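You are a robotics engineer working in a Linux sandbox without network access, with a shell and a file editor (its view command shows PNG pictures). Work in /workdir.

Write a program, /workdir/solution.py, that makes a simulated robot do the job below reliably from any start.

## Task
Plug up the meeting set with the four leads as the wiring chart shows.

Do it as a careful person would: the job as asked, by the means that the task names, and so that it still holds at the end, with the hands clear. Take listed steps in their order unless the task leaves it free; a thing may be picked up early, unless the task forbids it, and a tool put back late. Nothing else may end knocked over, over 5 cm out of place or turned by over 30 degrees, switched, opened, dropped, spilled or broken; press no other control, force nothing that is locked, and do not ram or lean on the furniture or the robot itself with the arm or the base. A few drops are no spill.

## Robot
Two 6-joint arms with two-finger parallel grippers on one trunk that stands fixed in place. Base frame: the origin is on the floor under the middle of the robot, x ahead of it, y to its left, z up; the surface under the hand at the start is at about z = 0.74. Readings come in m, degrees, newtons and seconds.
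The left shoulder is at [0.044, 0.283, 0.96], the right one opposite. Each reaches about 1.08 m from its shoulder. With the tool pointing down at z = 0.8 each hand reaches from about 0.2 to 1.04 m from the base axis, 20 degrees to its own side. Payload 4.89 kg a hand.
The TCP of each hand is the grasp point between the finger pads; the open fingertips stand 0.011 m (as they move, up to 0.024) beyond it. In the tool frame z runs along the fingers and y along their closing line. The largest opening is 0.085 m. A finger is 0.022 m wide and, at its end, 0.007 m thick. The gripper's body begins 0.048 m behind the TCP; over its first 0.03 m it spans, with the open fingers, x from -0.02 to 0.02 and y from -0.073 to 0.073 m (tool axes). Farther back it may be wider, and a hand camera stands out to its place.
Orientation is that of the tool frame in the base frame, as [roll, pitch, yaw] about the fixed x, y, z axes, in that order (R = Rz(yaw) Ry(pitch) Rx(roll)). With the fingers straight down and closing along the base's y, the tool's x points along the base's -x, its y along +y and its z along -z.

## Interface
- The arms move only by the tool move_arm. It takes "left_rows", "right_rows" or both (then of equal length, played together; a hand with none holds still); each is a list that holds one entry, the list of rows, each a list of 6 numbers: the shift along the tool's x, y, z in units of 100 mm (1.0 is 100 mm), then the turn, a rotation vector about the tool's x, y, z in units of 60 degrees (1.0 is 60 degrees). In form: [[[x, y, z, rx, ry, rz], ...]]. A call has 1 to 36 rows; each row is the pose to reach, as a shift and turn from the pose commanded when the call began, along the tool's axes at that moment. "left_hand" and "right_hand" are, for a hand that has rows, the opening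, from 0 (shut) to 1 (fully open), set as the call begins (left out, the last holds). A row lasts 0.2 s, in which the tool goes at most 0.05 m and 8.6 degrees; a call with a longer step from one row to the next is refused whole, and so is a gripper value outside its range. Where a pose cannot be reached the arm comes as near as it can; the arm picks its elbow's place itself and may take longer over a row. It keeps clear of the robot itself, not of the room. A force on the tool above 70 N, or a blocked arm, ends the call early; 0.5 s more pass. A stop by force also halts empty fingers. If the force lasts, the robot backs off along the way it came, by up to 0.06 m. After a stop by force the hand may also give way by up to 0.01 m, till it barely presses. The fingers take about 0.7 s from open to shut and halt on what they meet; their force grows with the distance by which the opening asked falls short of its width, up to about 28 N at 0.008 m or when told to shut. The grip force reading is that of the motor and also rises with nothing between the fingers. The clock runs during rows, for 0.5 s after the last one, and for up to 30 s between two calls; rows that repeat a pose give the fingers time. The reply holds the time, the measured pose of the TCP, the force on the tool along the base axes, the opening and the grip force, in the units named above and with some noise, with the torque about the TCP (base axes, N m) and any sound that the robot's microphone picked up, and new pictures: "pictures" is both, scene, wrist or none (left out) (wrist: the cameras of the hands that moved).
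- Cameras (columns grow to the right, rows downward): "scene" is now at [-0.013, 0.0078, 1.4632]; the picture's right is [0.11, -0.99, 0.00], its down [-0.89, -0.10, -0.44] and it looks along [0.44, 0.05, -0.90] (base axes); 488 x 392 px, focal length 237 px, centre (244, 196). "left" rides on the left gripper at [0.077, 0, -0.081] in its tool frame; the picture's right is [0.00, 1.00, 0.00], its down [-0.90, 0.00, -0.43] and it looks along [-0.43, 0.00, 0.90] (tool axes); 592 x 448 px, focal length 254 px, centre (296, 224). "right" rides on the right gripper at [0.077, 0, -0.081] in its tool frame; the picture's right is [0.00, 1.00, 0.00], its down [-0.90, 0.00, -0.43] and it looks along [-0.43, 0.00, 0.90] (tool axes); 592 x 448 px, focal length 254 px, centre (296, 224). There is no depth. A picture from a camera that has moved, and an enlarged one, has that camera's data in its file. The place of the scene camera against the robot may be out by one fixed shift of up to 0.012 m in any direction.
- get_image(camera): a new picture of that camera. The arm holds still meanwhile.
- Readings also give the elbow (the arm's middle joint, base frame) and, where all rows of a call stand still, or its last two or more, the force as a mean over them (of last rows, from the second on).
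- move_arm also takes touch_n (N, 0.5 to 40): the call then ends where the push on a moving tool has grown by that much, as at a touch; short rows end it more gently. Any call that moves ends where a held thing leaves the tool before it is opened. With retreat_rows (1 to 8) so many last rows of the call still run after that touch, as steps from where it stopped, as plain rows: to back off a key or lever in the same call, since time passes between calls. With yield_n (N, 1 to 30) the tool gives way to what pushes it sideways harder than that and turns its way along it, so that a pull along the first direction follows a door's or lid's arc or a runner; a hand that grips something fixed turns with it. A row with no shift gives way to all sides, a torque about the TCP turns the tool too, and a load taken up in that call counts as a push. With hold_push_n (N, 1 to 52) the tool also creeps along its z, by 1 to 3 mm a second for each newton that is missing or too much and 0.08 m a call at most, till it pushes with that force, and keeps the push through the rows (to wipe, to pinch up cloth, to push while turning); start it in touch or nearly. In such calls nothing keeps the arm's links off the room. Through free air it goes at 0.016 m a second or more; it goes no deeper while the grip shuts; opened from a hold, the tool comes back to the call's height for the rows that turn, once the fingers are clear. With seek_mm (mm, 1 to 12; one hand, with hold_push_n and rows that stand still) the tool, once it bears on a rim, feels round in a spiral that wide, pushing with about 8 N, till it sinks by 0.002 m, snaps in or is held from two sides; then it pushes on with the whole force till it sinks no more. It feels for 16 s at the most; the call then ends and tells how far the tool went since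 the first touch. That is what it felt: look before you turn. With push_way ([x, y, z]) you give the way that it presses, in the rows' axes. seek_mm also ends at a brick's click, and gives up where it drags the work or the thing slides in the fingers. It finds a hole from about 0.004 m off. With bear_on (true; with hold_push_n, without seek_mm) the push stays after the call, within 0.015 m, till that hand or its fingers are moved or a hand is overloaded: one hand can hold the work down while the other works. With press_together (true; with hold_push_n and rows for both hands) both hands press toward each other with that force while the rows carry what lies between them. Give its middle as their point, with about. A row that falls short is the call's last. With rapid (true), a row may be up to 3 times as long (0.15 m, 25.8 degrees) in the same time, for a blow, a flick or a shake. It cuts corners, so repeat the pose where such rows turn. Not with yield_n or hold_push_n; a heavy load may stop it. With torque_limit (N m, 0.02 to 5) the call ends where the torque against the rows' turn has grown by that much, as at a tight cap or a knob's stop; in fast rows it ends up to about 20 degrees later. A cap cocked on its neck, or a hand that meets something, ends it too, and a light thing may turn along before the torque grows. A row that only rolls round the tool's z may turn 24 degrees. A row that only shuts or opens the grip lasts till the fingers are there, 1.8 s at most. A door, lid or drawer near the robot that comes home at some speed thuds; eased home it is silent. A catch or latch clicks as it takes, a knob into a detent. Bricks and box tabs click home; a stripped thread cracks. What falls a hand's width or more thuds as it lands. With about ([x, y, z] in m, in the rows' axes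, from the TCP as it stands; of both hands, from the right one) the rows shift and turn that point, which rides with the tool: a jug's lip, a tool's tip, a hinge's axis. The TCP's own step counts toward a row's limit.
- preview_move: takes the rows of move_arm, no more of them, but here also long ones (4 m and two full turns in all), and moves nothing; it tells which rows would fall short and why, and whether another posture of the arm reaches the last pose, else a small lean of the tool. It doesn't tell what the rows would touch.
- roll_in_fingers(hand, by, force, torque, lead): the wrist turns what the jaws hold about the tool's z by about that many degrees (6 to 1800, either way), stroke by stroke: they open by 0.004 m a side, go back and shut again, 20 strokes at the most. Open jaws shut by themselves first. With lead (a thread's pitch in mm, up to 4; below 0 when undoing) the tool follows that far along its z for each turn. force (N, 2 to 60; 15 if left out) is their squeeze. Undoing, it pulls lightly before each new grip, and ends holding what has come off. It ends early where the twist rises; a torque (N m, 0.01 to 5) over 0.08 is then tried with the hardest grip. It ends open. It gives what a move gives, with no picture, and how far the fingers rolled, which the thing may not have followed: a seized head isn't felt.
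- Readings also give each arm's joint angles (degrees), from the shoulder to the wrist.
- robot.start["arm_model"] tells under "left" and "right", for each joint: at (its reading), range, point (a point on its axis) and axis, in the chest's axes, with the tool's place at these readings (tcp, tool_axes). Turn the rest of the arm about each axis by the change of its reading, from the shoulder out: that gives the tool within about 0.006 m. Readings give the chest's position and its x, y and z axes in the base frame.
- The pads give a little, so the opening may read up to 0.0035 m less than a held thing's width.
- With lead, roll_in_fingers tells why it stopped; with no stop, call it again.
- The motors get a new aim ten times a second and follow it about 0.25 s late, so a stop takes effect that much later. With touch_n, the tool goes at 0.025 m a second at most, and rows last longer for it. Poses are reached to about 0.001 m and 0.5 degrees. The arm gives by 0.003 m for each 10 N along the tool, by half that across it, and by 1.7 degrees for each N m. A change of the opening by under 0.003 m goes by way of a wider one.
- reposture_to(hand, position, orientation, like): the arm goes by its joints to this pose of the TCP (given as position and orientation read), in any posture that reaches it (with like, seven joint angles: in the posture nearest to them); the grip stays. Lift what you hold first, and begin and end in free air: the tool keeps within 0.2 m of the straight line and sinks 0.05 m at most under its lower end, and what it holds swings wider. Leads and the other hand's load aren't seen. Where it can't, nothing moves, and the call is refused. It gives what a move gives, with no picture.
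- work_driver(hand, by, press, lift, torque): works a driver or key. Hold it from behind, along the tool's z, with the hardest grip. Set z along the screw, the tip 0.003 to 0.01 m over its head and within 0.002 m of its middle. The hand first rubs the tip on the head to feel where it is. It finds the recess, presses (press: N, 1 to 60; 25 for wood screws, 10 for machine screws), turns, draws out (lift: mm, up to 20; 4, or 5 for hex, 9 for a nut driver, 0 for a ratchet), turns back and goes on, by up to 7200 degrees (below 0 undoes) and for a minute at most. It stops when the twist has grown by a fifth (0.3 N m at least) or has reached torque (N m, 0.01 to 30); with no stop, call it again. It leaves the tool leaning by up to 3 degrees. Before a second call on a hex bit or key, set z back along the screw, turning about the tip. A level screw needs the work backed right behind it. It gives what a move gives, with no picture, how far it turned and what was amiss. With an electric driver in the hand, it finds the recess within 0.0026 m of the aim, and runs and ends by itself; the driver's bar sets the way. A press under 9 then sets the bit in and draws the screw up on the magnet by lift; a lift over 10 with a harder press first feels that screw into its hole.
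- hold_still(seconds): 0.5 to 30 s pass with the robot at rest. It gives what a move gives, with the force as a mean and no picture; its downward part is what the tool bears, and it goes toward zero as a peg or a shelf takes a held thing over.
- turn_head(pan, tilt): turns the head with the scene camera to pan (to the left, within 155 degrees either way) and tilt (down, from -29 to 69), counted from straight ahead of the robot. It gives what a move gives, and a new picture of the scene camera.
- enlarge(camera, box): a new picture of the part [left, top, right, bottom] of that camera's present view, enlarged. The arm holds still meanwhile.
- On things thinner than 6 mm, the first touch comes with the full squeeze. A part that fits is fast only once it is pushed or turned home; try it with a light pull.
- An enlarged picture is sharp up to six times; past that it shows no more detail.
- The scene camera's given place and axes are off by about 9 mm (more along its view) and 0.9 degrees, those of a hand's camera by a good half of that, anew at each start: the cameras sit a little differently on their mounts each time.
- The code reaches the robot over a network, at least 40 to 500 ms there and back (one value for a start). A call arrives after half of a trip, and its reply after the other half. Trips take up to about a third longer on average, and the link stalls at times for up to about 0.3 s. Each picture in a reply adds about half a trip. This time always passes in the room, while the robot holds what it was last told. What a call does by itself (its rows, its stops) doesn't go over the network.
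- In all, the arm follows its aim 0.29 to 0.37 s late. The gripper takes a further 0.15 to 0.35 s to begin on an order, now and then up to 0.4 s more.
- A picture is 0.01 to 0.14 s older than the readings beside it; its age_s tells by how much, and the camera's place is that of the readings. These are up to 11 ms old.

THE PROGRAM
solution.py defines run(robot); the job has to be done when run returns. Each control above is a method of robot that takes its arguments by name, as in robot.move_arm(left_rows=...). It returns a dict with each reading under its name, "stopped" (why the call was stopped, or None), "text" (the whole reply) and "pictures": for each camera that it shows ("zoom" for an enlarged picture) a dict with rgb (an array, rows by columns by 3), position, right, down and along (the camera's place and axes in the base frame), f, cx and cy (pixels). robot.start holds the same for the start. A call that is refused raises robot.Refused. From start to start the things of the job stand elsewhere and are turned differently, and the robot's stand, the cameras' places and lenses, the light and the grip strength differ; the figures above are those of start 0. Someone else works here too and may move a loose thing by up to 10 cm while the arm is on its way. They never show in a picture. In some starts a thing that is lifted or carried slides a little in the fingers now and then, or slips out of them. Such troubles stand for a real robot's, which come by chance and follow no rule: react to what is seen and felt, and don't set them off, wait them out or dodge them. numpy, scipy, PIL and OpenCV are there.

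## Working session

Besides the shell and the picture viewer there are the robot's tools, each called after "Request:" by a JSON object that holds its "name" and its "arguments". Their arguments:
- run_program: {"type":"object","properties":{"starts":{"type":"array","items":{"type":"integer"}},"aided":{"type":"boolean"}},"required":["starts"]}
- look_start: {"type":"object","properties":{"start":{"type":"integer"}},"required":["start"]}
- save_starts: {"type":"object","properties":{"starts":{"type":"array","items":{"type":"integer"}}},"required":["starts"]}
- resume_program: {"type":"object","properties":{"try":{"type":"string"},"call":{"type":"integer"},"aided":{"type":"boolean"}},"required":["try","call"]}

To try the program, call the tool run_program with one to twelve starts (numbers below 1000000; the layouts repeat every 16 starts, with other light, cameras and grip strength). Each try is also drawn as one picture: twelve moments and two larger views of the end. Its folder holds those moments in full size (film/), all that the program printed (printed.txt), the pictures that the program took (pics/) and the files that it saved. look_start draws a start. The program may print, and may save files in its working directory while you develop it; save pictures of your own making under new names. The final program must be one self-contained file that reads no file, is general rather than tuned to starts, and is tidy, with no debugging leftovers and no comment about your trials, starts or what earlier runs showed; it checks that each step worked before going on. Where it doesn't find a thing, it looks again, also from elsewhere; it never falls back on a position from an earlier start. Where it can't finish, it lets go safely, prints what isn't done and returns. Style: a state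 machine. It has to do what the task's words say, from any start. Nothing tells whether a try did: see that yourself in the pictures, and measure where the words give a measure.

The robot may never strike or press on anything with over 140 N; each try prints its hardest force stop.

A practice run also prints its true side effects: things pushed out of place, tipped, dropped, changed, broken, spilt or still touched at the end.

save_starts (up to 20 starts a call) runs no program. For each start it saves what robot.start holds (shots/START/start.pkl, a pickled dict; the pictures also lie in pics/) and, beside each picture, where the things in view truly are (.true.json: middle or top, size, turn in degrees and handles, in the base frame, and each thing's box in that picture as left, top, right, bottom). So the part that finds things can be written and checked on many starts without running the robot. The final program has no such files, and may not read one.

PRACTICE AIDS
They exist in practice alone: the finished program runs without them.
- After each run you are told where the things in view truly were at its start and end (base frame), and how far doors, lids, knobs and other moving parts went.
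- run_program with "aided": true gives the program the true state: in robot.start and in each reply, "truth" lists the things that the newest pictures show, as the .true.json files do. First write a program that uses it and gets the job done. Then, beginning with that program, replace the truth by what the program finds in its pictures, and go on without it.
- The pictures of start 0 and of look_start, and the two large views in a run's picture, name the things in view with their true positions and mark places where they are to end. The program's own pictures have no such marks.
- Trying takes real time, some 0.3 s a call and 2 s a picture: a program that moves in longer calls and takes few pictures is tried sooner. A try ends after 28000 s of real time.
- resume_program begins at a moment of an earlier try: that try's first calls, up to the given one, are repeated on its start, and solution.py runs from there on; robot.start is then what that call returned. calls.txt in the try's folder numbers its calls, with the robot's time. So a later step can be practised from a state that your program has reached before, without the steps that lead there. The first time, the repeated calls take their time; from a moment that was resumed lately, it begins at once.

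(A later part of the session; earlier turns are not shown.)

```bash
cd /workdir && cat src/g_job.py
```

```text
# ---------------------------------------------------------------- the job

class State(Enum):
    FIND_SET = auto()
    CALIBRATE = auto()
    READ_CHART = auto()
    SURVEY = auto()
    LOOK_CLOSELY = auto()
    CHOOSE = auto()
    INSPECT = auto()
    GRASP = auto()
    CARRY = auto()
    ALIGN = auto()
    PUSH = auto()
    LAY_DOWN = auto()
    PINCH = auto()
    DRAW = auto()
    RELEASE = auto()
    RECOVER = auto()
    FINISH = auto()


class Job:
    """The state machine. Each state is the method of its name and gives the next state."""
    HEAD_POSES = ((0, 52), (12, 48), (-12, 56), (0, 42))
    # Yaw, lean, distance and place along the row for each look at the sockets.
    SOCKET_LOOKS = ((0, 20, 0.30, 0.0), (35, 15, 0.22, 0.05), (30, 35, 0.20, 0.0), (0, 35, 0.17, 0.0),
                    (-30, 35, 0.20, 0.0), (-35, 15, 0.22, -0.05), (0, 8, 0.20, 0.0))
    # Shift ahead, roll and dip: how a plug may lie otherwise than it seemed to.
    LIES = ((0.0, 0, 0), (0.006, 0, 0), (-0.006, 0, 0), (0.0, 0, 12), (0.0, 25, 0), (0.0, -25, 0), (0.0, 90, 0))
    LEANS = (15.0, 8.0, 24.0, 0.0)
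    # To the left and up: where a plug is aimed after each miss.
    SEARCH = ((0.0, 0.0), (0.0, 0.002), (0.0, -0.002), (0.0018, 0.0), (-0.0018, 0.0))
    MOST_ROUNDS = 45
    MOST_TROUBLES = 30

    def __init__(self, robot):
        self.rig = Rig(robot)
        self.row = None
        self.rows = {}
        self.desk = None
        self.plan = None
        self.held = None
        self.socket_row = None
        self.looked_closely = False
        self.in_doubt = False
        self.rounds = 0
        self.troubles = 0

    def run(self):
        state = State.FIND_SET
        while state:
            try:
                state = getattr(self, state.name.lower())()
            except Trouble as trouble:
                print(f"{state.name.lower()}: {trouble}")
                self.troubles += 1
                if self.plan and state is not State.LAY_DOWN:
                    self.desk.note_setback(self.plan)
                state = State.LAY_DOWN if self.holds_plug() and state is not State.LAY_DOWN else State.RECOVER

    # -------- shared steps

    def above(self, pose):
        return pose.at_height(max(pose.place[2], (self.row.table if self.rows else NOMINAL_TABLE) + TRAVEL_HEIGHT))

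    def park(self, hands=HANDS):
        away = [hand for hand in hands if np.linalg.norm(self.rig.pose(hand).place - PARK[hand].place) > 0.02]
        if away:
            self.rig.move({hand: [self.above(self.rig.pose(hand)), PARK[hand]] for hand in away}, stride=0.045)

    def holds_plug(self):
        return self.held is not None and abs(self.rig.opening(self.plan.hand) - self.held[0].width) < 0.003

    def held_plug(self):
        plug, pose = self.held
        return plug.carried(pose, self.rig.pose(self.plan.hand))

    def measure_held(self, also=()):
        """See how the plug sits in the fingers. Gives the picture."""
        if not self.holds_plug():
            raise Trouble("the plug has slipped out")
        hand, guess = self.plan.hand, self.held_plug()
        view = self.rig.enlarge(hand, [*guess.surroundings(0.02), *also])
        plug, share = fit_plug(view, guess, np.array([0.004, 0.001, 0.004, 1.5, 15.0, 1.5]),
                               [(0.0, 0.0, dip) for dip in (0.0, -20.0, 20.0, -40.0, 40.0)], held=True)
        if share < 0.7:
            raise Trouble("the plug does not sit in the fingers as it should")
        self.held = plug, self.rig.pose(hand)
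        return view

    def hands_for(self, place):
        return HANDS if place[1] > 0.0 else HANDS[::-1]

    def can_take(self, plan, plug):
        """Whether the plan's hand, at its lean, can take this plug to the goal. Sets the grip."""
        row, end = self.rows[plan.hand], plan.end
        plan.grip = grip_on(plug, plan.lean, row, row.yaw + 70.0 * end.outward)
        held = between_fingers(plug, plan.grip)
        plan.run_up = self.desk.run_up(plug, plan.grip)
        path = [plan.grip, *carry_path(held, plan.grip, row, plan.goal, plan.run_up)]
        if plan.work is Work.SEAT:
            path.append(pose_that_brings(held, plan.grip, plug_at(row, end.socket, end.colour)))
        ends = plug.to_base(level_points([-TAIL, plug.nose - 0.012], [-0.003, 0.003]))
        return (self.desk.clear(ends, 0.0) and self.desk.fits(path, plug.width + 2 * PLAY)
                and self.rig.reaches(plan.hand, [self.above(replace(plan.grip, lean=0.0)), *path]))

    def find_way(self, plan):
        """Fill in the hand and the poses of a plan. Tells whether there are any."""
        desk, end = self.desk, plan.end
        if plan.work is Work.FREE:
            for plan.hand in self.hands_for(plan.grip.place) if desk.fits([plan.grip, *plan.path], PINCH_OPENING) else ():
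                if self.rig.reaches(plan.hand, [self.above(plan.grip), plan.grip, *plan.path]):
                    return True
            return False
        if plan.work is Work.SEAT:
            plan.goal = plug_at(self.row, end.socket, end.colour, LOOK_GAP)
        else:
            plan.goal, _ = next(desk.free_spots(end, end.plug.place), (end.plug, None))
        ways = list(itertools.product(self.LEANS, self.hands_for(end.plug.place + plan.goal.place)))
        first = desk.setbacks_at(end, end.plug.place) % len(ways)
        for plan.lean, plan.hand in ways[first:] + ways[:first]:
            if self.can_take(plan, end.plug):
                return True
        return False

    def is_home(self, hand, socket):
        """Whether a plug is home, as a hand's camera sees it from above."""
        home = plug_at(self.rows[hand], socket, self.desk.wiring[socket])
        view = self.rig.enlarge(hand, home.surroundings(0.025))
        plug, share = fit_plug(view, home, np.array([0.005, 0.001, 0.0007, 1.0, 1.5, 1.5]))
        out = (home.place - plug.place) @ home.axes[:, 0]
        if socket in self.desk.seated:
            return share > 0.2 and (share < 0.5 or out < 0.0028)
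        return share > 0.8 and np.linalg.norm(home.place - plug.place) < 0.0015

    # -------- getting to know the place

    def find_set(self):
        self.park()
        height = NOMINAL_TABLE + SOCKET_HEIGHT
        self.rig.turn_head(*self.HEAD_POSES[self.troubles % len(self.HEAD_POSES)])
        self.rig.fault["scene"], self.rows = np.zeros(7), {}
        view = self.rig.enlarge("scene", box_corners([0.38, -0.5, height], [0.8, 0.42, height]))
        self.row = find_row(view, (0.35, -0.3), (0.8, 0.2), height, np.arange(-15.0, 15.1, 0.75))
        if not self.row:
            raise Trouble("the devices are not to be seen")
        return State.CALIBRATE

    def calibrate(self):
        rig, rows = self.rig, {}
        for hand in HANDS:
            row, pictures = self.row, []
            for yaw, lean, distance, along in self.SOCKET_LOOKS:
                target = row.to_base([0.0, (along + 0.015 * (self.troubles % 3)) * SIDE[hand], 0.0])
                rig.go(hand, aim(target, row.yaw + yaw * SIDE[hand], lean, distance), rest=2, look=True)
                pictures.append(rig.latest[hand])
                if len(pictures) == 1:
                    row = find_row(rig.view(hand), row.origin[:2] - 0.05, row.origin[:2] + 0.05, row.origin[2],
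                                   row.yaw + np.arange(-4.0, 4.1, 1.0)) or row
            result = calibrate(pictures, row)
            if not result:
                raise Trouble("the pictures of the sockets do not agree")
            rig.fault[hand], rows[hand] = result
            self.park()
        true = Row(np.mean([row.origin for row in rows.values()], 0), np.mean([row.yaw for row in rows.values()]))
        scene, swing = rig.view("scene"), true.axes @ self.row.axes.T
        shift = true.origin + swing @ (scene.place - self.row.origin) - scene.place
        rig.fault["scene"] = np.array([*shift @ scene.axes, *Rotation.from_matrix(swing).as_rotvec() @ scene.axes, 0.0])
        self.row, self.rows = true, rows
        return State.READ_CHART

    def read_chart(self):
        behind_row = self.row.to_base([[0.1, 0.38, 0.0], [0.1, -0.38, 0.0], [0.25, 0.38, 0.25], [0.25, -0.38, 0.25],
                                       [0.42, 0.0, 0.25]])
        wiring = read_chart(self.rig.enlarge("scene", behind_row), self.row)
        for hand in HANDS:
            if not wiring:
                self.rig.go(hand, aim(self.row.to_base([0.17, 0.0, 0.13]), self.row.yaw, 10.0, 0.36), rest=2, look=True)
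                wiring = read_chart(self.rig.view(hand), self.row)
                self.park()
        if not wiring:
            raise Trouble("the chart cannot be read")
        self.desk = Desk(self.row, wiring)
        return State.SURVEY

    # -------- seeing what is left to do

    def halves(self):
        """The corners of the left and the right half of the table before the devices."""
        return [self.row.to_base(box_corners([-0.30, -0.03 * SIDE[hand], -SOCKET_HEIGHT], [0.0, 0.38 * SIDE[hand], 0.01]))
                for hand in HANDS]

    def survey(self):
        self.plan = None
        self.in_doubt |= self.rig.heard("pop")
        if self.in_doubt or len(self.desk.seated) == len(self.desk.wiring):
            return State.LOOK_CLOSELY
        self.park()
        self.desk.update([self.rig.enlarge("scene", half) for half in self.halves()])
        self.looked_closely = False
        return State.CHOOSE

    def look_closely(self):
        self.plan = None
        self.park()
        aside = 0.17 + 0.025 * (self.troubles % 3)
        self.rig.move({hand: [Pose(self.row.to_base([-0.05, aside * SIDE[hand], 0.26]), self.row.yaw, -10.0)]
                       for hand in HANDS}, stride=0.045, rest=2)
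        self.desk.seated = {socket for socket, place in enumerate(SOCKET_PLACES)
                            if self.is_home("left" if place > 0.0 else "right", socket)}
        self.in_doubt = False
        if len(self.desk.seated) == len(self.desk.wiring):
            return State.FINISH
        self.desk.update([self.rig.enlarge(hand, half) for hand, half in zip(HANDS, self.halves())])
        self.looked_closely = True
        self.park()
        return State.CHOOSE

    def choose(self):
        plans = itertools.chain(self.desk.easy_plans(), self.desk.hard_plans() if self.looked_closely else ())
        self.plan = next(filter(self.find_way, plans), None)
        if not self.plan and not self.looked_closely:
            return State.LOOK_CLOSELY
        if not self.plan:
            raise Trouble("no loose end can be taken")
        self.rounds += 1
        if self.rounds > self.MOST_ROUNDS:
            return State.FINISH
        return State.PINCH if self.plan.work is Work.FREE else State.INSPECT

    # -------- taking a plug home

    def inspect(self):
        rig, plan, desk = self.rig, self.plan, self.desk
        hand, row, guess = plan.hand, self.rows[plan.hand], plan.end.plug
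        rig.go(hand, self.above(replace(plan.grip, lean=0.0)), opening=guess.width + 2 * PLAY, stride=0.045, rest=2)
        view = rig.enlarge(hand, guess.surroundings(0.04))
        middle = row.to_local(guess.place)[:2]
        table = TableMap([view], row, middle - 0.07, middle + 0.07)
        near = [plug for plug in table.plugs(guess.colour, desk.seated_plugs())
                if np.linalg.norm(plug.place - guess.place) < 0.025]
        if not near:
            raise Trouble("the plug is not where it was")
        plug, _ = fit_plug(view, near[0], np.array([0.01, 0.01, 0.002, 8.0, 2.0, 20.0]), self.LIES[:3])
        beside, over = crowding(plug, table, 0.003)
        if beside > 0.33 or over > 0.06:
            raise Trouble("another lead is in the fingers' way")
        if abs(wrap(plug.angles[0] - guess.angles[0])) > 60.0 or not self.can_take(plan, plug):
            raise Trouble("the plug cannot be taken as it lies")
        rig.go(hand, plan.grip.shifted(0.045 * UP), rest=2)
        plug, share = fit_plug(rig.enlarge(hand, plug.surroundings(0.028)), plug,
                               np.array([0.005, 0.005, 0.003, 15.0, 10.0, 10.0]), self.LIES)
        if share < 0.5:
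            raise Trouble("the plug does not show clearly")
        if abs(plug.angles[2]) > 40.0:
            raise Trouble("the plug lies on its side")
        plan.end.plug, plan.grip = plug, grip_on(plug, plan.lean, row, plan.grip.yaw)
        if any(crowding(plug, table, PLAY)):
            rig.set_fingers(hand, plug.width + 0.006)
        return State.GRASP

    def grasp(self):
        rig, plan = self.rig, self.plan
        hand, plug = plan.hand, plan.end.plug
        rig.go(hand, plan.grip.shifted(0.018 * UP), rest=0)
        rig.go(hand, plan.grip, touch=7.0)
        if rig.pose(hand).place[2] > plan.grip.place[2] + 0.0045:
            raise Trouble("something is under a finger")
        width = rig.set_fingers(hand, 0.0)
        if abs(width - plug.width) > 0.0018:
            raise Trouble(f"the fingers shut to {width * 1000:.1f} mm")
        self.held = between_fingers(plug, rig.pose(hand)), rig.pose(hand)
        return State.CARRY if plan.work is Work.SEAT else State.LAY_DOWN

    def carry(self):
        rig, plan = self.rig, self.plan
        hand, row = plan.hand, self.rows[plan.hand]
        goal = plug_at(row, plan.end.socket, plan.end.colour, LOOK_GAP)
        rig.go(hand, *carry_path(self.held_plug(), rig.pose(hand), row, goal, plan.run_up), stride=0.02, rest=2)
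        return State.ALIGN

    def align(self):
        rig, plan = self.rig, self.plan
        hand, row, socket, colour = plan.hand, self.rows[plan.hand], plan.end.socket, plan.end.colour
        for _ in range(4):
            place = row.sockets()[socket]
            view = self.measure_held(also=place + box_corners(np.full(3, -0.01), np.full(3, 0.01)))
            ready, home = (pose_that_brings(*self.held, plug_at(row, socket, colour, gap)) for gap in (LOOK_GAP, None))
            if not -5.0 < home.lean < 42.0 or not self.desk.fits([ready, home], self.held[0].width + 0.006):
                raise Trouble("the plug has moved too far in the fingers")
            if np.abs(ready.angles - rig.pose(hand).angles).max() < 5.0:
                seen = measure_socket(view, row, place)
                shift = seen[0] - place if seen and np.linalg.norm(seen[0] - place) < 0.0035 else 0.0
                self.socket_row = Row(row.origin + shift + row.axes[:, 1:] @ self.SEARCH[plan.misses], row.yaw)
                return State.PUSH
            rig.go(hand, ready, stride=0.01, rest=2)
        raise Trouble("the plug keeps turning in the fingers")

    def push(self):
        rig, plan = self.rig, self.plan
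        hand, ahead = plan.hand, self.row.axes[:, 0]
        back, ready, home = (pose_that_brings(*self.held, plug_at(self.socket_row, plan.end.socket, plan.end.colour, gap))
                             for gap in (LOOK_GAP, PUSH_GAP, None))
        rig.settle(hand, ready)
        rig.heard("snap")
        rig.go(hand, rig.pose(hand).shifted((home.place - rig.pose(hand).place) @ ahead * ahead + 0.012 * ahead),
               stride=0.003, touch=20.0)
        if rig.heard("snap"):
            self.desk.seated.add(plan.end.socket)
            return State.RELEASE
        rig.go(hand, back, stride=0.01, rest=2)
        plan.misses += 1
        if plan.misses == len(self.SEARCH):
            raise Trouble("the plug does not go home")
        return State.ALIGN

    # -------- moving a plug to a better place

    def lay_down(self):
        rig, plan = self.rig, self.plan
        hand, row, start = plan.hand, self.rows[plan.hand], self.rig.pose(plan.hand)
        self.desk.moves[plan.end.socket] += 1
        plug = between_fingers(plan.end.plug, plan.grip).carried(plan.grip, start)
        for spot, _ in self.desk.free_spots(plan.end, plug.place):
            path = carry_path(plug, start, row, spot)
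            if self.desk.fits(path[-2:], plug.width + 2 * PLAY) and rig.reaches(hand, path):
                rig.go(hand, *path[:-1], path[-1].shifted(0.02 * UP), stride=0.02)
                rig.go(hand, path[-1].shifted(0.0005 * UP), touch=6.0)
                return State.RELEASE
        raise Trouble("there is no free place in reach")

    def pinch(self):
        rig, plan = self.rig, self.plan
        self.desk.moves[plan.end.socket] += 1
        rig.go(plan.hand, self.above(plan.grip), plan.grip.shifted(0.02 * UP), opening=PINCH_OPENING)
        rig.go(plan.hand, plan.grip, touch=7.0)
        if rig.pose(plan.hand).place[2] > plan.grip.place[2] + 0.003:
            raise Trouble("something is under a finger")
        if not 0.001 < rig.set_fingers(plan.hand, 0.0) < 2.6 * CABLE_RADIUS:
            raise Trouble("the fingers did not get the cable alone")
        return State.DRAW

    def draw(self):
        rig, plan = self.rig, self.plan
        rig.go(plan.hand, *plan.path[:-1], plan.path[-1].shifted(0.015 * UP), stride=0.012)
        rig.go(plan.hand, plan.path[-1], touch=6.0)
        return State.RELEASE

    # -------- letting go

    def release(self):
        rig, hand = self.rig, self.plan.hand
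        self.held = None
        rig.set_fingers(hand, rig.opening(hand) + 0.009)
        rig.go(hand, rig.pose(hand).shifted(0.03 * UP - 0.004 * self.row.axes[:, 0]), stride=0.015, rest=0)
        return State.SURVEY

    def recover(self):
        """Let go, and bring both hands back by any way."""
        rig, self.held, self.plan = self.rig, None, None
        for hand in HANDS:
            with suppress(Trouble):
                if rig.reading[hand + "_finger_force"] > 5.0:
                    rig.set_fingers(hand, rig.opening(hand) + 0.009)
                self.park([hand])
                continue
            with suppress(Trouble):
                rig.go(hand, self.above(rig.pose(hand)))
            with suppress(Trouble):
                rig.reposture(hand, PARK[hand])
        if self.troubles >= self.MOST_TROUBLES:
            return State.FINISH
        return State.SURVEY if self.desk else State.FIND_SET

    def finish(self):
        with suppress(Trouble):
            self.park()
        missing = [name for k, name in enumerate(SOCKET_NAMES) if not self.desk or k not in self.desk.seated]
        print("Not done: no plug is home in " + ", ".join(missing) + "." if missing else "All eight plugs are home.")


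def run(robot):
    Job(robot).run()
```

```bash
cd /workdir && cat src/c_set.py src/d_plugs.py src/e_chart.py
```

```text
# ---------------------------------------------------------------- seeing the devices

def level_grid(low, high, z, step):
    """Points of a level plane; the array's rows run along x and its columns along y."""
    x, y = np.meshgrid(np.arange(low[0], high[0], step), np.arange(low[1], high[1], step), indexing="ij")
    return np.stack([x, y, np.full_like(x, z)], -1)


def grey_of(view):
    return view.rgb.astype(np.float32).mean(2)


def find_row(view, low, high, height, yaws):
    """The row of devices whose hub lies between `low` and `high`, found by the pattern of
    its eight dark sockets, or None."""
    step, spare = 0.001, np.array([0.10, 0.31])
    corner = np.asarray(low) - spare
    best, best_score = None, 0.0
    for z in height + np.array([-0.012, -0.006, 0.0, 0.006, 0.012]):
        grid = level_grid(corner, np.asarray(high) + spare, z, step)
        pixels = view.project(grid)
        level = cv2.blur(view.sample(grey_of(view), pixels), (5, 2))
        flanks = [np.roll(level, shift, (0, 1)) for shift in ((0, 13), (0, -13), (11, 0), (11, 8), (11, -8))]
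        around = np.min(flanks, 0)
        middle = np.maximum(np.roll(level, 2, 1), np.roll(level, -2, 1))
        dash = np.clip((around - middle) / (around + 15.0), 0.0, 0.4) * (view.margin(pixels) > 0)
        dash = cv2.blur(cv2.dilate(dash.astype(np.float32), np.ones((4, 5), np.uint8)), (3, 3))
        edge, count = np.round(spare / step).astype(int), np.round((np.asarray(high) - low) / step).astype(int)
        for yaw in yaws:
            starts = edge + np.round(np.outer(SOCKET_PLACES, heading(yaw + 90.0)[:2]) / step).astype(int)
            each = np.stack([dash[i:i + count[0], j:j + count[1]] for i, j in starts])
            score = np.sqrt(each).mean(0)
            i, j = np.unravel_index(score.argmax(), score.shape)
            if score[i, j] > best_score and np.sum(each[:, i, j] > 0.08) >= 7:
                best_score = score[i, j]
                best = Row(view.on_level(pixels[edge[0] + i, edge[1] + j], height), float(yaw))
    return best if best_score > 0.38 else None


def measure_socket(view, row, near, half_width=0.021, half_height=0.014):
    """The middle of the dark opening near a point of the devices' faces and its width and
    height, or None."""
    step = 0.00025
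    y, z = np.meshgrid(np.arange(-half_width, half_width, step), np.arange(-half_height, half_height, step))
    patch = near + np.stack([np.zeros_like(y), y, z], -1) @ row.axes.T
    pixels = view.project(patch)
    sight = row.axes.T @ (near - view.place)
    if sight[0] < 0.4 * np.linalg.norm(sight) or view.margin(view.project(near)) < 12:
        return None
    face = cv2.GaussianBlur(view.sample(grey_of(view), pixels), (0, 0), 1.0)
    light = cv2.morphologyEx(face, cv2.MORPH_CLOSE, np.ones((45, 75), np.uint8))
    shade = face / (light + 1.0)
    darkest = np.percentile(shade, 2.5)
    if darkest > 0.7:
        return None
    count, labels, stats, _ = cv2.connectedComponentsWithStats((shade < (darkest + 0.92) / 2).astype(np.uint8))
    found = []
    for label in range(1, count):
        left, top, wide, high, area = stats[label]
        inside = left > 0 and top > 0 and left + wide < y.shape[1] and top + high < y.shape[0]
        if inside and 0.0095 < wide * step < 0.019 and 0.0035 < high * step < 0.012 and area > 0.72 * wide * high:
            blob = labels == label
            found.append((patch[blob].mean(0), np.sqrt(12.0) * np.array([y[blob].std(), z[blob].std()])))
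    return min(found, key=lambda item: np.linalg.norm(item[0] - near), default=None)


FAULT_SPREAD = np.array([0.006, 0.006, 0.006, 0.012, 0.012, 0.012, 0.01])


def calibrate(pictures, row):
    """A hand camera's error and the row's true frame, from pictures of the sockets taken from
    several sides. Gives None if the pictures do not agree on them."""
    fault = np.zeros(7)
    for sweep in range(3):
        sightings = []
        for picture in pictures:
            view = View(picture, fault)
            found = {k: measure_socket(view, row, place) for k, place in enumerate(row.sockets())}
            found = {k: item[0] for k, item in found.items() if item}
            if len(found) >= 2:
                sightings.append((picture, list(found), view.project(list(found.values()))))
        if len(sightings) < 4:
            return None

        def misses(values):
            sockets = Row(values[7:10], values[10]).sockets()
            errors = [(View(picture, values[:7]).project(sockets[ks]) - pixels).ravel() / 0.25
                      for picture, ks, pixels in sightings]
            return np.concatenate([*errors, values[:7] / FAULT_SPREAD])

        fit = least_squares(misses, [*fault, *row.origin, row.yaw], loss="soft_l1" if sweep == 0 else "cauchy",
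                            x_scale=[*FAULT_SPREAD, 0.005, 0.005, 0.005, 1.0])
        fault, row = fit.x[:7], Row(fit.x[7:10], float(fit.x[10]))
    agreeing = np.abs(fit.fun[:-7]) < 2.5
    if agreeing.sum() < 44 or agreeing.mean() < 0.8:
        return None
    return fault, row


# ---------------------------------------------------------------- seeing the leads

BODY_LENGTH = 0.030
BODY_ROUNDING = 0.002
BOOT_LENGTH = 0.010
BOOT_RADII = (0.00425, 0.00305)
TAIL = BODY_LENGTH / 2 + BOOT_LENGTH     # from the middle of the body to the bare cable
CABLE_RADIUS = 0.0024
CABLE_LENGTH = 0.33
LINKS = 44                               # in the chain of points that stands for a cable
# Width and height of a plug's coloured body, and the length of its metal tip.
PLUG_SIZES = {"blue": (0.015, 0.013, 0.013), "yellow": (0.017, 0.011, 0.009),
              "red": (0.017, 0.011, 0.009), "green": (0.021, 0.012, 0.009)}


@dataclass(frozen=True)
class Plug:
    """A plug: the middle of its body, and its axes (to the tip, across the broad side, up)."""
    colour: str
    place: np.ndarray
    axes: np.ndarray

    @property
    def half(self):
        return np.array([BODY_LENGTH, *PLUG_SIZES[self.colour][:2]]) / 2

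    @property
    def width(self):
        return PLUG_SIZES[self.colour][0]

    @property
    def nose(self):
        """From the middle of the body to the end of the tip."""
        return BODY_LENGTH / 2 + PLUG_SIZES[self.colour][2]

    @property
    def angles(self):
        """Heading, dip of the tip, and roll."""
        yaw, dip, roll = Rotation.from_matrix(self.axes).as_euler("ZYX", degrees=True)
        return np.array([yaw, dip, wrap(2 * roll) / 2])

    def to_base(self, local):
        return self.place + np.asarray(local, float) @ self.axes.T

    def along(self, distance):
        return self.place + distance * self.axes[:, 0]

    def changed(self, by):
        """Shifted and turned (in radians) in its own axes."""
        return Plug(self.colour, self.to_base(by[:3]), self.axes @ Rotation.from_rotvec(by[3:]).as_matrix())

    def carried(self, start, end):
        """Where it is once the tool that holds it has gone from one pose to another."""
        swing = end.axes @ start.axes.T
        return Plug(self.colour, end.place + swing @ (self.place - start.place), swing @ self.axes)

    def surroundings(self, reach):
        return self.place + box_corners(-np.full(3, reach), np.full(3, reach))


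def tint_of(view, colour):
    """How much each pixel has a lead's colour: about 1 on the lead and 0 on grey things."""
    rgb = cv2.GaussianBlur(view.rgb.astype(np.float32), (0, 0), 0.7)
    pale = rgb.min(2)
    r, g, b = np.moveaxis(rgb / (np.median(rgb[pale >= np.percentile(pale, 70)], 0) + 1.0), 2, 0)
    excess = {"blue": np.minimum(b - g, b - r) / 0.42,
              "yellow": (np.minimum(r, g) - b - 0.7 * np.maximum(g - r, 0) - 0.09) / 0.46,
              "red": np.minimum(r - g, r - b) / 0.54,
              "green": np.minimum(g - r, 1.4 * (g - b)) / 0.48}[colour]
    return np.clip(excess / (np.maximum(np.maximum(r, g), b) + 0.1), 0.0, 1.0).astype(np.float32)


def distance_to_segment(points, start, end):
    span = end - start
    share = np.clip((points - start) @ span / max(span @ span, 1e-12), 0.0, 1.0)
    return np.linalg.norm(points - start - share[..., None] * span, axis=-1)


def rings(*pairs):
    """Points on circles about a plug's axis, each given by its place along it and its radius."""
    angles = np.linspace(0.0, 2 * np.pi, 24, endpoint=False)
    return np.array([[x, radius * np.cos(a), radius * np.sin(a)] for x, radius in pairs for a in angles])


BALL = rings(*((np.sin(a), np.cos(a)) for a in np.radians(np.arange(-90, 91, 22.5))))


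def rim_of(plug, view, points):
    """The outline in a view of a convex part of a plug, in the plug's axes: points along it,
    their outward directions, and a test for points that the part hides or backs."""
    hull = points[cv2.convexHull(view.project(plug.to_base(points)).astype(np.float32), returnPoints=False)[:, 0]]
    eye = (view.place - plug.place) @ plug.axes
    spans = np.roll(hull, -1, 0) - hull
    normals = np.cross(hull - eye, spans)
    lengths = np.linalg.norm(normals, axis=1) + 1e-15
    normals *= (np.sign(normals @ (eye - points.mean(0))) / lengths)[:, None]
    way = np.concatenate([[0.0], np.cumsum(lengths)]) / np.linalg.norm(eye)
    side, share = np.divmod(np.interp(np.arange(0.0003, way[-1], 0.0006), way, np.arange(len(way))), 1.0)
    side = side.astype(int)
    return (hull[side] + share[:, None] * spans[side], normals[side],
            lambda others: np.all((others - eye) @ normals.T < 0.0003, axis=1))


def outline_of(plug, view, held):
    """Points of a plug's body and boot, in its own axes, that make its outline in a view, and
    for each the picture's step for a metre outward. Held, the pads hide its upper sides."""
    rear = -BODY_LENGTH / 2
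    corners = box_corners(BODY_ROUNDING - plug.half, plug.half - BODY_ROUNDING)
    body, body_out, in_body = rim_of(plug, view, (corners[:, None] + BODY_ROUNDING * BALL).reshape(-1, 3))
    boot, boot_out, in_boot = rim_of(plug, view, rings((rear, BOOT_RADII[0]), (rear - BOOT_LENGTH, BOOT_RADII[1])))
    *_, in_cable = rim_of(plug, view, rings((rear - BOOT_LENGTH, CABLE_RADIUS), (rear - 0.03, 0.004)))
    by_pads = (np.abs(body[:, 1]) > plug.width / 2 - 0.003) & ((body[:, 2] > -0.002) | (body[:, 0] > -0.0128))
    on_body = ~in_boot(body) & ~in_cable(body) & ~(held & by_pads)
    on_boot = ~in_body(boot) & ~in_cable(boot)
    points = np.concatenate([body[on_body], boot[on_boot]])
    outward = np.concatenate([body_out[on_body], boot_out[on_boot]])
    return points, (view.project(plug.to_base(points + 0.001 * outward)) - view.project(plug.to_base(points))) / 0.001


def edges_of(plug, view, tint, others, reach, held):
    """The outline's points at which the colour ends within `reach`, their outward steps, the
    pixels where it ends, and the number of points tried. Points under other leads are left out."""
    points, steps = outline_of(plug, view, held)
    pixels = view.project(plug.to_base(points))
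    offsets = np.linspace(-reach, reach, 41)
    profiles = view.sample(tint, pixels[:, None] + offsets[:, None] * steps[:, None])
    level = np.maximum(0.5 * (profiles.max(1) + profiles.min(1)), 0.4)
    falls = (profiles[:, :-1] >= level[:, None]) & (profiles[:, 1:] < level[:, None])
    nearest = np.where(falls, np.abs(offsets[:-1]), np.inf).argmin(1)
    each = np.arange(len(points))
    inner, outer = profiles[each, nearest], profiles[each, nearest + 1]
    offset = offsets[nearest] + (offsets[1] - offsets[0]) * (inner - level) / np.maximum(inner - outer, 1e-6)
    ends = pixels + offset[:, None] * steps
    hidden = (view.sample(others, np.stack([pixels, ends + 0.0006 * steps])) > 0.45) & (not held)
    found = falls[each, nearest] & (np.ptp(profiles, axis=1) > 0.3) & (view.margin(pixels) > 3) & ~hidden[1]
    return points[found], steps[found], ends[found], len(points) - 0.6 * np.sum(hidden.any(0) & ~found)


def fit_plug(view, guess, spread, starts=((0.0, 0.0, 0.0),), held=False):
    """The pose at which a plug's outline lies best on its colour's edge, and the share of the
    outline that does. `spread` tells how far it may be from the guess: three shifts and three
    turns in its own axes. The search begins at each shift ahead, roll and dip in `starts`.
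    A seventh unknown is how far the fingers' shade draws the colour's edge inward."""
    spread = np.array([*spread[:3], *np.radians(spread[3:]), 0.0003 if held else 0.00001])
    tint = tint_of(view, guess.colour)
    others = np.max([tint_of(view, colour) for colour in COLOURS if colour != guess.colour], 0)

    def gaps(change, points, steps, pixels, _):
        offsets = view.project(guess.changed(change[:6]).to_base(points)) - pixels
        return np.sum(offsets * steps, 1) / np.sum(steps ** 2, 1) - change[6]

    def misses(change, edges, scale):
        off = gaps(change, *edges) / scale
        return np.concatenate([np.sign(off) * np.sqrt(np.log1p(off ** 2)), change / spread])

    def fitted(change):
        for reach in (0.006, 0.004, 0.003, 0.002, 0.0012, 0.0012):
            edges = edges_of(guess.changed(change[:6]), view, tint, others, reach, held)
            change = least_squares(misses, change, x_scale=spread, max_nfev=6, args=(edges, reach / 5)).x
        return guess.changed(change[:6]), np.exp(-(gaps(change, *edges) / 0.0005) ** 2).sum() / edges[3]

    best = guess, 0.0
    for ahead, roll, dip in starts:
        if best[1] < 0.94:
            plug, share = fitted(np.array([ahead, 0.0, 0.0, np.radians(roll), np.radians(dip), 0.0, 0.0]))
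            best = (plug, share) if share > best[1] + 0.03 else best
    return best


def lying(colour, place, yaw, row):
    """A plug that lies flat on the table under a point."""
    return Plug(colour, np.array([*place[:2], row.table + PLUG_SIZES[colour][1] / 2]), turn("z", yaw))


def level_points(along, across):
    return np.array(list(itertools.product(along, across, [0.0])))


class TableMap:
    """The leads' colours on the table before the devices, seen from above in the row's frame."""
    STEP = 0.001

    def __init__(self, views, row, low=(-0.36, -0.42), high=(0.02, 0.42)):
        self.views, self.row, self.low = views, row, np.array(low)
        self.level = row.table + 0.006
        self.points = row.to_base(level_grid(low, high, self.level - row.origin[2], self.STEP))
        self.tints = {colour: np.zeros(self.points.shape[:2], np.float32) for colour in COLOURS}
        best = np.zeros(self.points.shape[:2])
        for view in views:
            pixels = view.project(self.points)
            margin = view.margin(pixels)
            for colour, tint in self.tints.items():
                tint[margin > best] = view.sample(tint_of(view, colour), pixels)[margin > best]
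            best = np.maximum(best, margin)
        self.others = {but: np.max([self.tints[colour] for colour in COLOURS if colour != but], 0)
                       for but in (*COLOURS, None)}

    def at(self, image, points):
        cells = (self.row.to_local(points)[..., :2] - self.low) / self.STEP
        return ndimage.map_coordinates(image, np.moveaxis(cells, -1, 0), order=1, mode="constant")

    def shows_at(self, point):
        """Where the map shows a point that is above the table."""
        view = max(self.views, key=lambda view: view.margin(view.project(point)))
        return view.on_level(view.project(point), self.level)

    def cover(self, points, but=None):
        """The share of these points that leads lie on, but for the lead of one colour."""
        return float(np.mean(self.at(self.others[but], points) > 0.45))

    def covers(self, colour, cable):
        """Whether the lead of this colour shows on top of a cable."""
        return self.at(self.tints[colour], np.linspace(cable[:-1], cable[1:], 5)).max() > 0.55

    def plugs(self, colour, besides):
        """What looks like a plug of this colour, the likeliest first, besides the known ones."""
        known = [self.shows_at(plug.place) for plug in besides if plug.colour == colour]
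        bridged = cv2.morphologyEx(self.tints[colour], cv2.MORPH_CLOSE, cv2.getStructuringElement(cv2.MORPH_ELLIPSE, (9, 9)))
        tint = np.maximum(self.tints[colour], np.minimum(bridged, self.others[colour]))
        width = PLUG_SIZES[colour][0]
        thick = cv2.distanceTransform((tint > 0.45).astype(np.uint8), cv2.DIST_L2, 5) * self.STEP
        labels, count = ndimage.label(thick > 0.0046)
        broad = cv2.dilate((thick > 0.017).astype(np.uint8), np.ones((61, 61), np.uint8)) > 0
        body = level_points(np.linspace(-0.013, 0.013, 7), np.linspace(0.002 - width / 2, width / 2 - 0.002, 4))
        boot = level_points(np.linspace(-0.028, -0.020, 4), [-0.001, 0.001])
        beside = level_points(np.linspace(-0.012, 0.012, 5), [-0.005 - width / 2, 0.005 + width / 2])
        shoulders = level_points([-0.021, -0.024], [-0.008, 0.008])
        ahead = level_points([0.020, 0.023, 0.026], [-0.005, 0.0, 0.005])
        cables = [np.array([[-TAIL - way, bend * way ** 2 / 2, 0.0] for way in (0.012, 0.020, 0.028)])
                  for bend in np.linspace(-24.0, 24.0, 7)]
        yaws = np.arange(0.0, 360.0, 7.5)
        turns = np.array([turn("z", yaw) for yaw in yaws])
        found = []
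        for label in range(1, count + 1):
            core = (labels == label) & ~broad
            if core.sum() < 12:
                continue
            middles = self.points[core][::max(2, core.sum() // 100)]
            shares = [self.at(tint, middles[:, None, None] + np.einsum("yij,pj->ypi", turns, part)).mean(-1)
                      for part in (body, boot, beside, shoulders, ahead, *cables)]
            score = np.tensordot([1.0, 0.3, -0.6, -0.3, -0.4], shares[:5], 1) + 0.4 * np.max(shares[5:], 0)
            for _ in range(2):
                i, k = np.unravel_index(score.argmax(), score.shape)
                if score[i, k] > 0.75 and all(np.linalg.norm(middles[i] - place) > 0.018 for place in known):
                    found.append((score[i, k], lying(colour, middles[i], yaws[k], self.row)))
                ends = middles[i] + np.outer([-0.025, 0.015], turns[k][:, 0])
                score[distance_to_segment(middles, *ends) < 0.011] = 0.0
        return [plug for _, plug in sorted(found, key=lambda item: -item[0])]

    def cable_from(self, plug):
        """Points a link apart along the cable that leaves a plug, as far as it is long."""
        gain = np.maximum(cv2.GaussianBlur(self.tints[plug.colour], (0, 0), 1.5), 0.2 * self.others[plug.colour])
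        bends = np.radians(np.arange(-27.0, 28.0, 9.0))
        paths = self.shows_at(plug.along(-TAIL))[None, None]
        ways, scores = np.radians([plug.angles[0] + 180.0]), np.zeros(1)
        for _ in range(LINKS):
            ways = (ways[:, None] + bends).ravel()
            links = CABLE_LENGTH / LINKS * np.stack([np.cos(ways), np.sin(ways), 0.0 * ways], 1)
            paths = np.repeat(paths, len(bends), 0)
            ends = paths[:, -1] + links
            scores = (scores[:, None] - 1.2 * bends ** 2).ravel() + self.at(gain, ends) + self.at(gain, ends - links / 2)
            order = np.argsort(-scores)
            cells = np.round(np.column_stack([ends[order, :2] / 0.002, ways[order] / 0.15]))
            keep = order[np.sort(np.unique(cells, axis=0, return_index=True)[1])[:400]]
            paths, ways, scores = np.concatenate([paths[keep], ends[keep, None]], 1), ways[keep], scores[keep]
        return paths[0]


# ---------------------------------------------------------------- reading the chart

def read_chart(view, row):
    """The lead's colour for each socket, or None. The chart draws the devices in the order in
    which they stand, so a line across its eight upright strokes meets the colours in turn."""
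    pixels = np.stack(np.meshgrid(np.arange(view.size[0]), np.arange(view.size[1])), -1) + 0.5
    beyond_row = row.to_local(view.on_level(pixels, row.table))[..., 0] > 0.08
    strokes = np.stack([cv2.morphologyEx(tint_of(view, colour), cv2.MORPH_TOPHAT, np.ones((1, 21), np.uint8))
                        for colour in COLOURS]) * beyond_row
    colour_at = np.where(strokes.max(0) > 0.3, strokes.argmax(0) + 1, 0).astype(np.uint8)
    pale = view.rgb.min(2)
    paper = pale > 0.6 * np.percentile(pale, 90)
    columns = np.arange(view.size[0])
    votes = Counter()
    for slope, level in itertools.product(np.arange(-0.3, 0.31, 0.05), range(0, view.size[1], 2)):
        rows = np.clip(np.round(level + slope * (columns - view.size[0] / 2)).astype(int), 0, view.size[1] - 1)
        line = colour_at[rows, columns]
        starts = np.flatnonzero((line[1:] != line[:-1]) & (line[1:] > 0)) + 1
        for first in range(len(starts) - 7):
            met = starts[first:first + 8]
            twice_each = np.all(np.bincount(line[met], minlength=5)[1:] == 2)
            evenly = np.diff(met).max() < 3.5 * np.diff(met).min()
            if twice_each and evenly and paper[rows, columns][met[0]:met[-1]].mean() > 0.6:
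                votes[tuple(COLOURS[k - 1] for k in line[met])] += 1
    if not votes:
        return None
    wiring, count = votes.most_common(1)[0]
    if count < 10 or count < 0.7 * sum(votes.values()):
        return None
    upright = view.axes[:, 0] @ row.axes[:, 1] < 0.0
    return wiring if upright else wiring[::-1]
```

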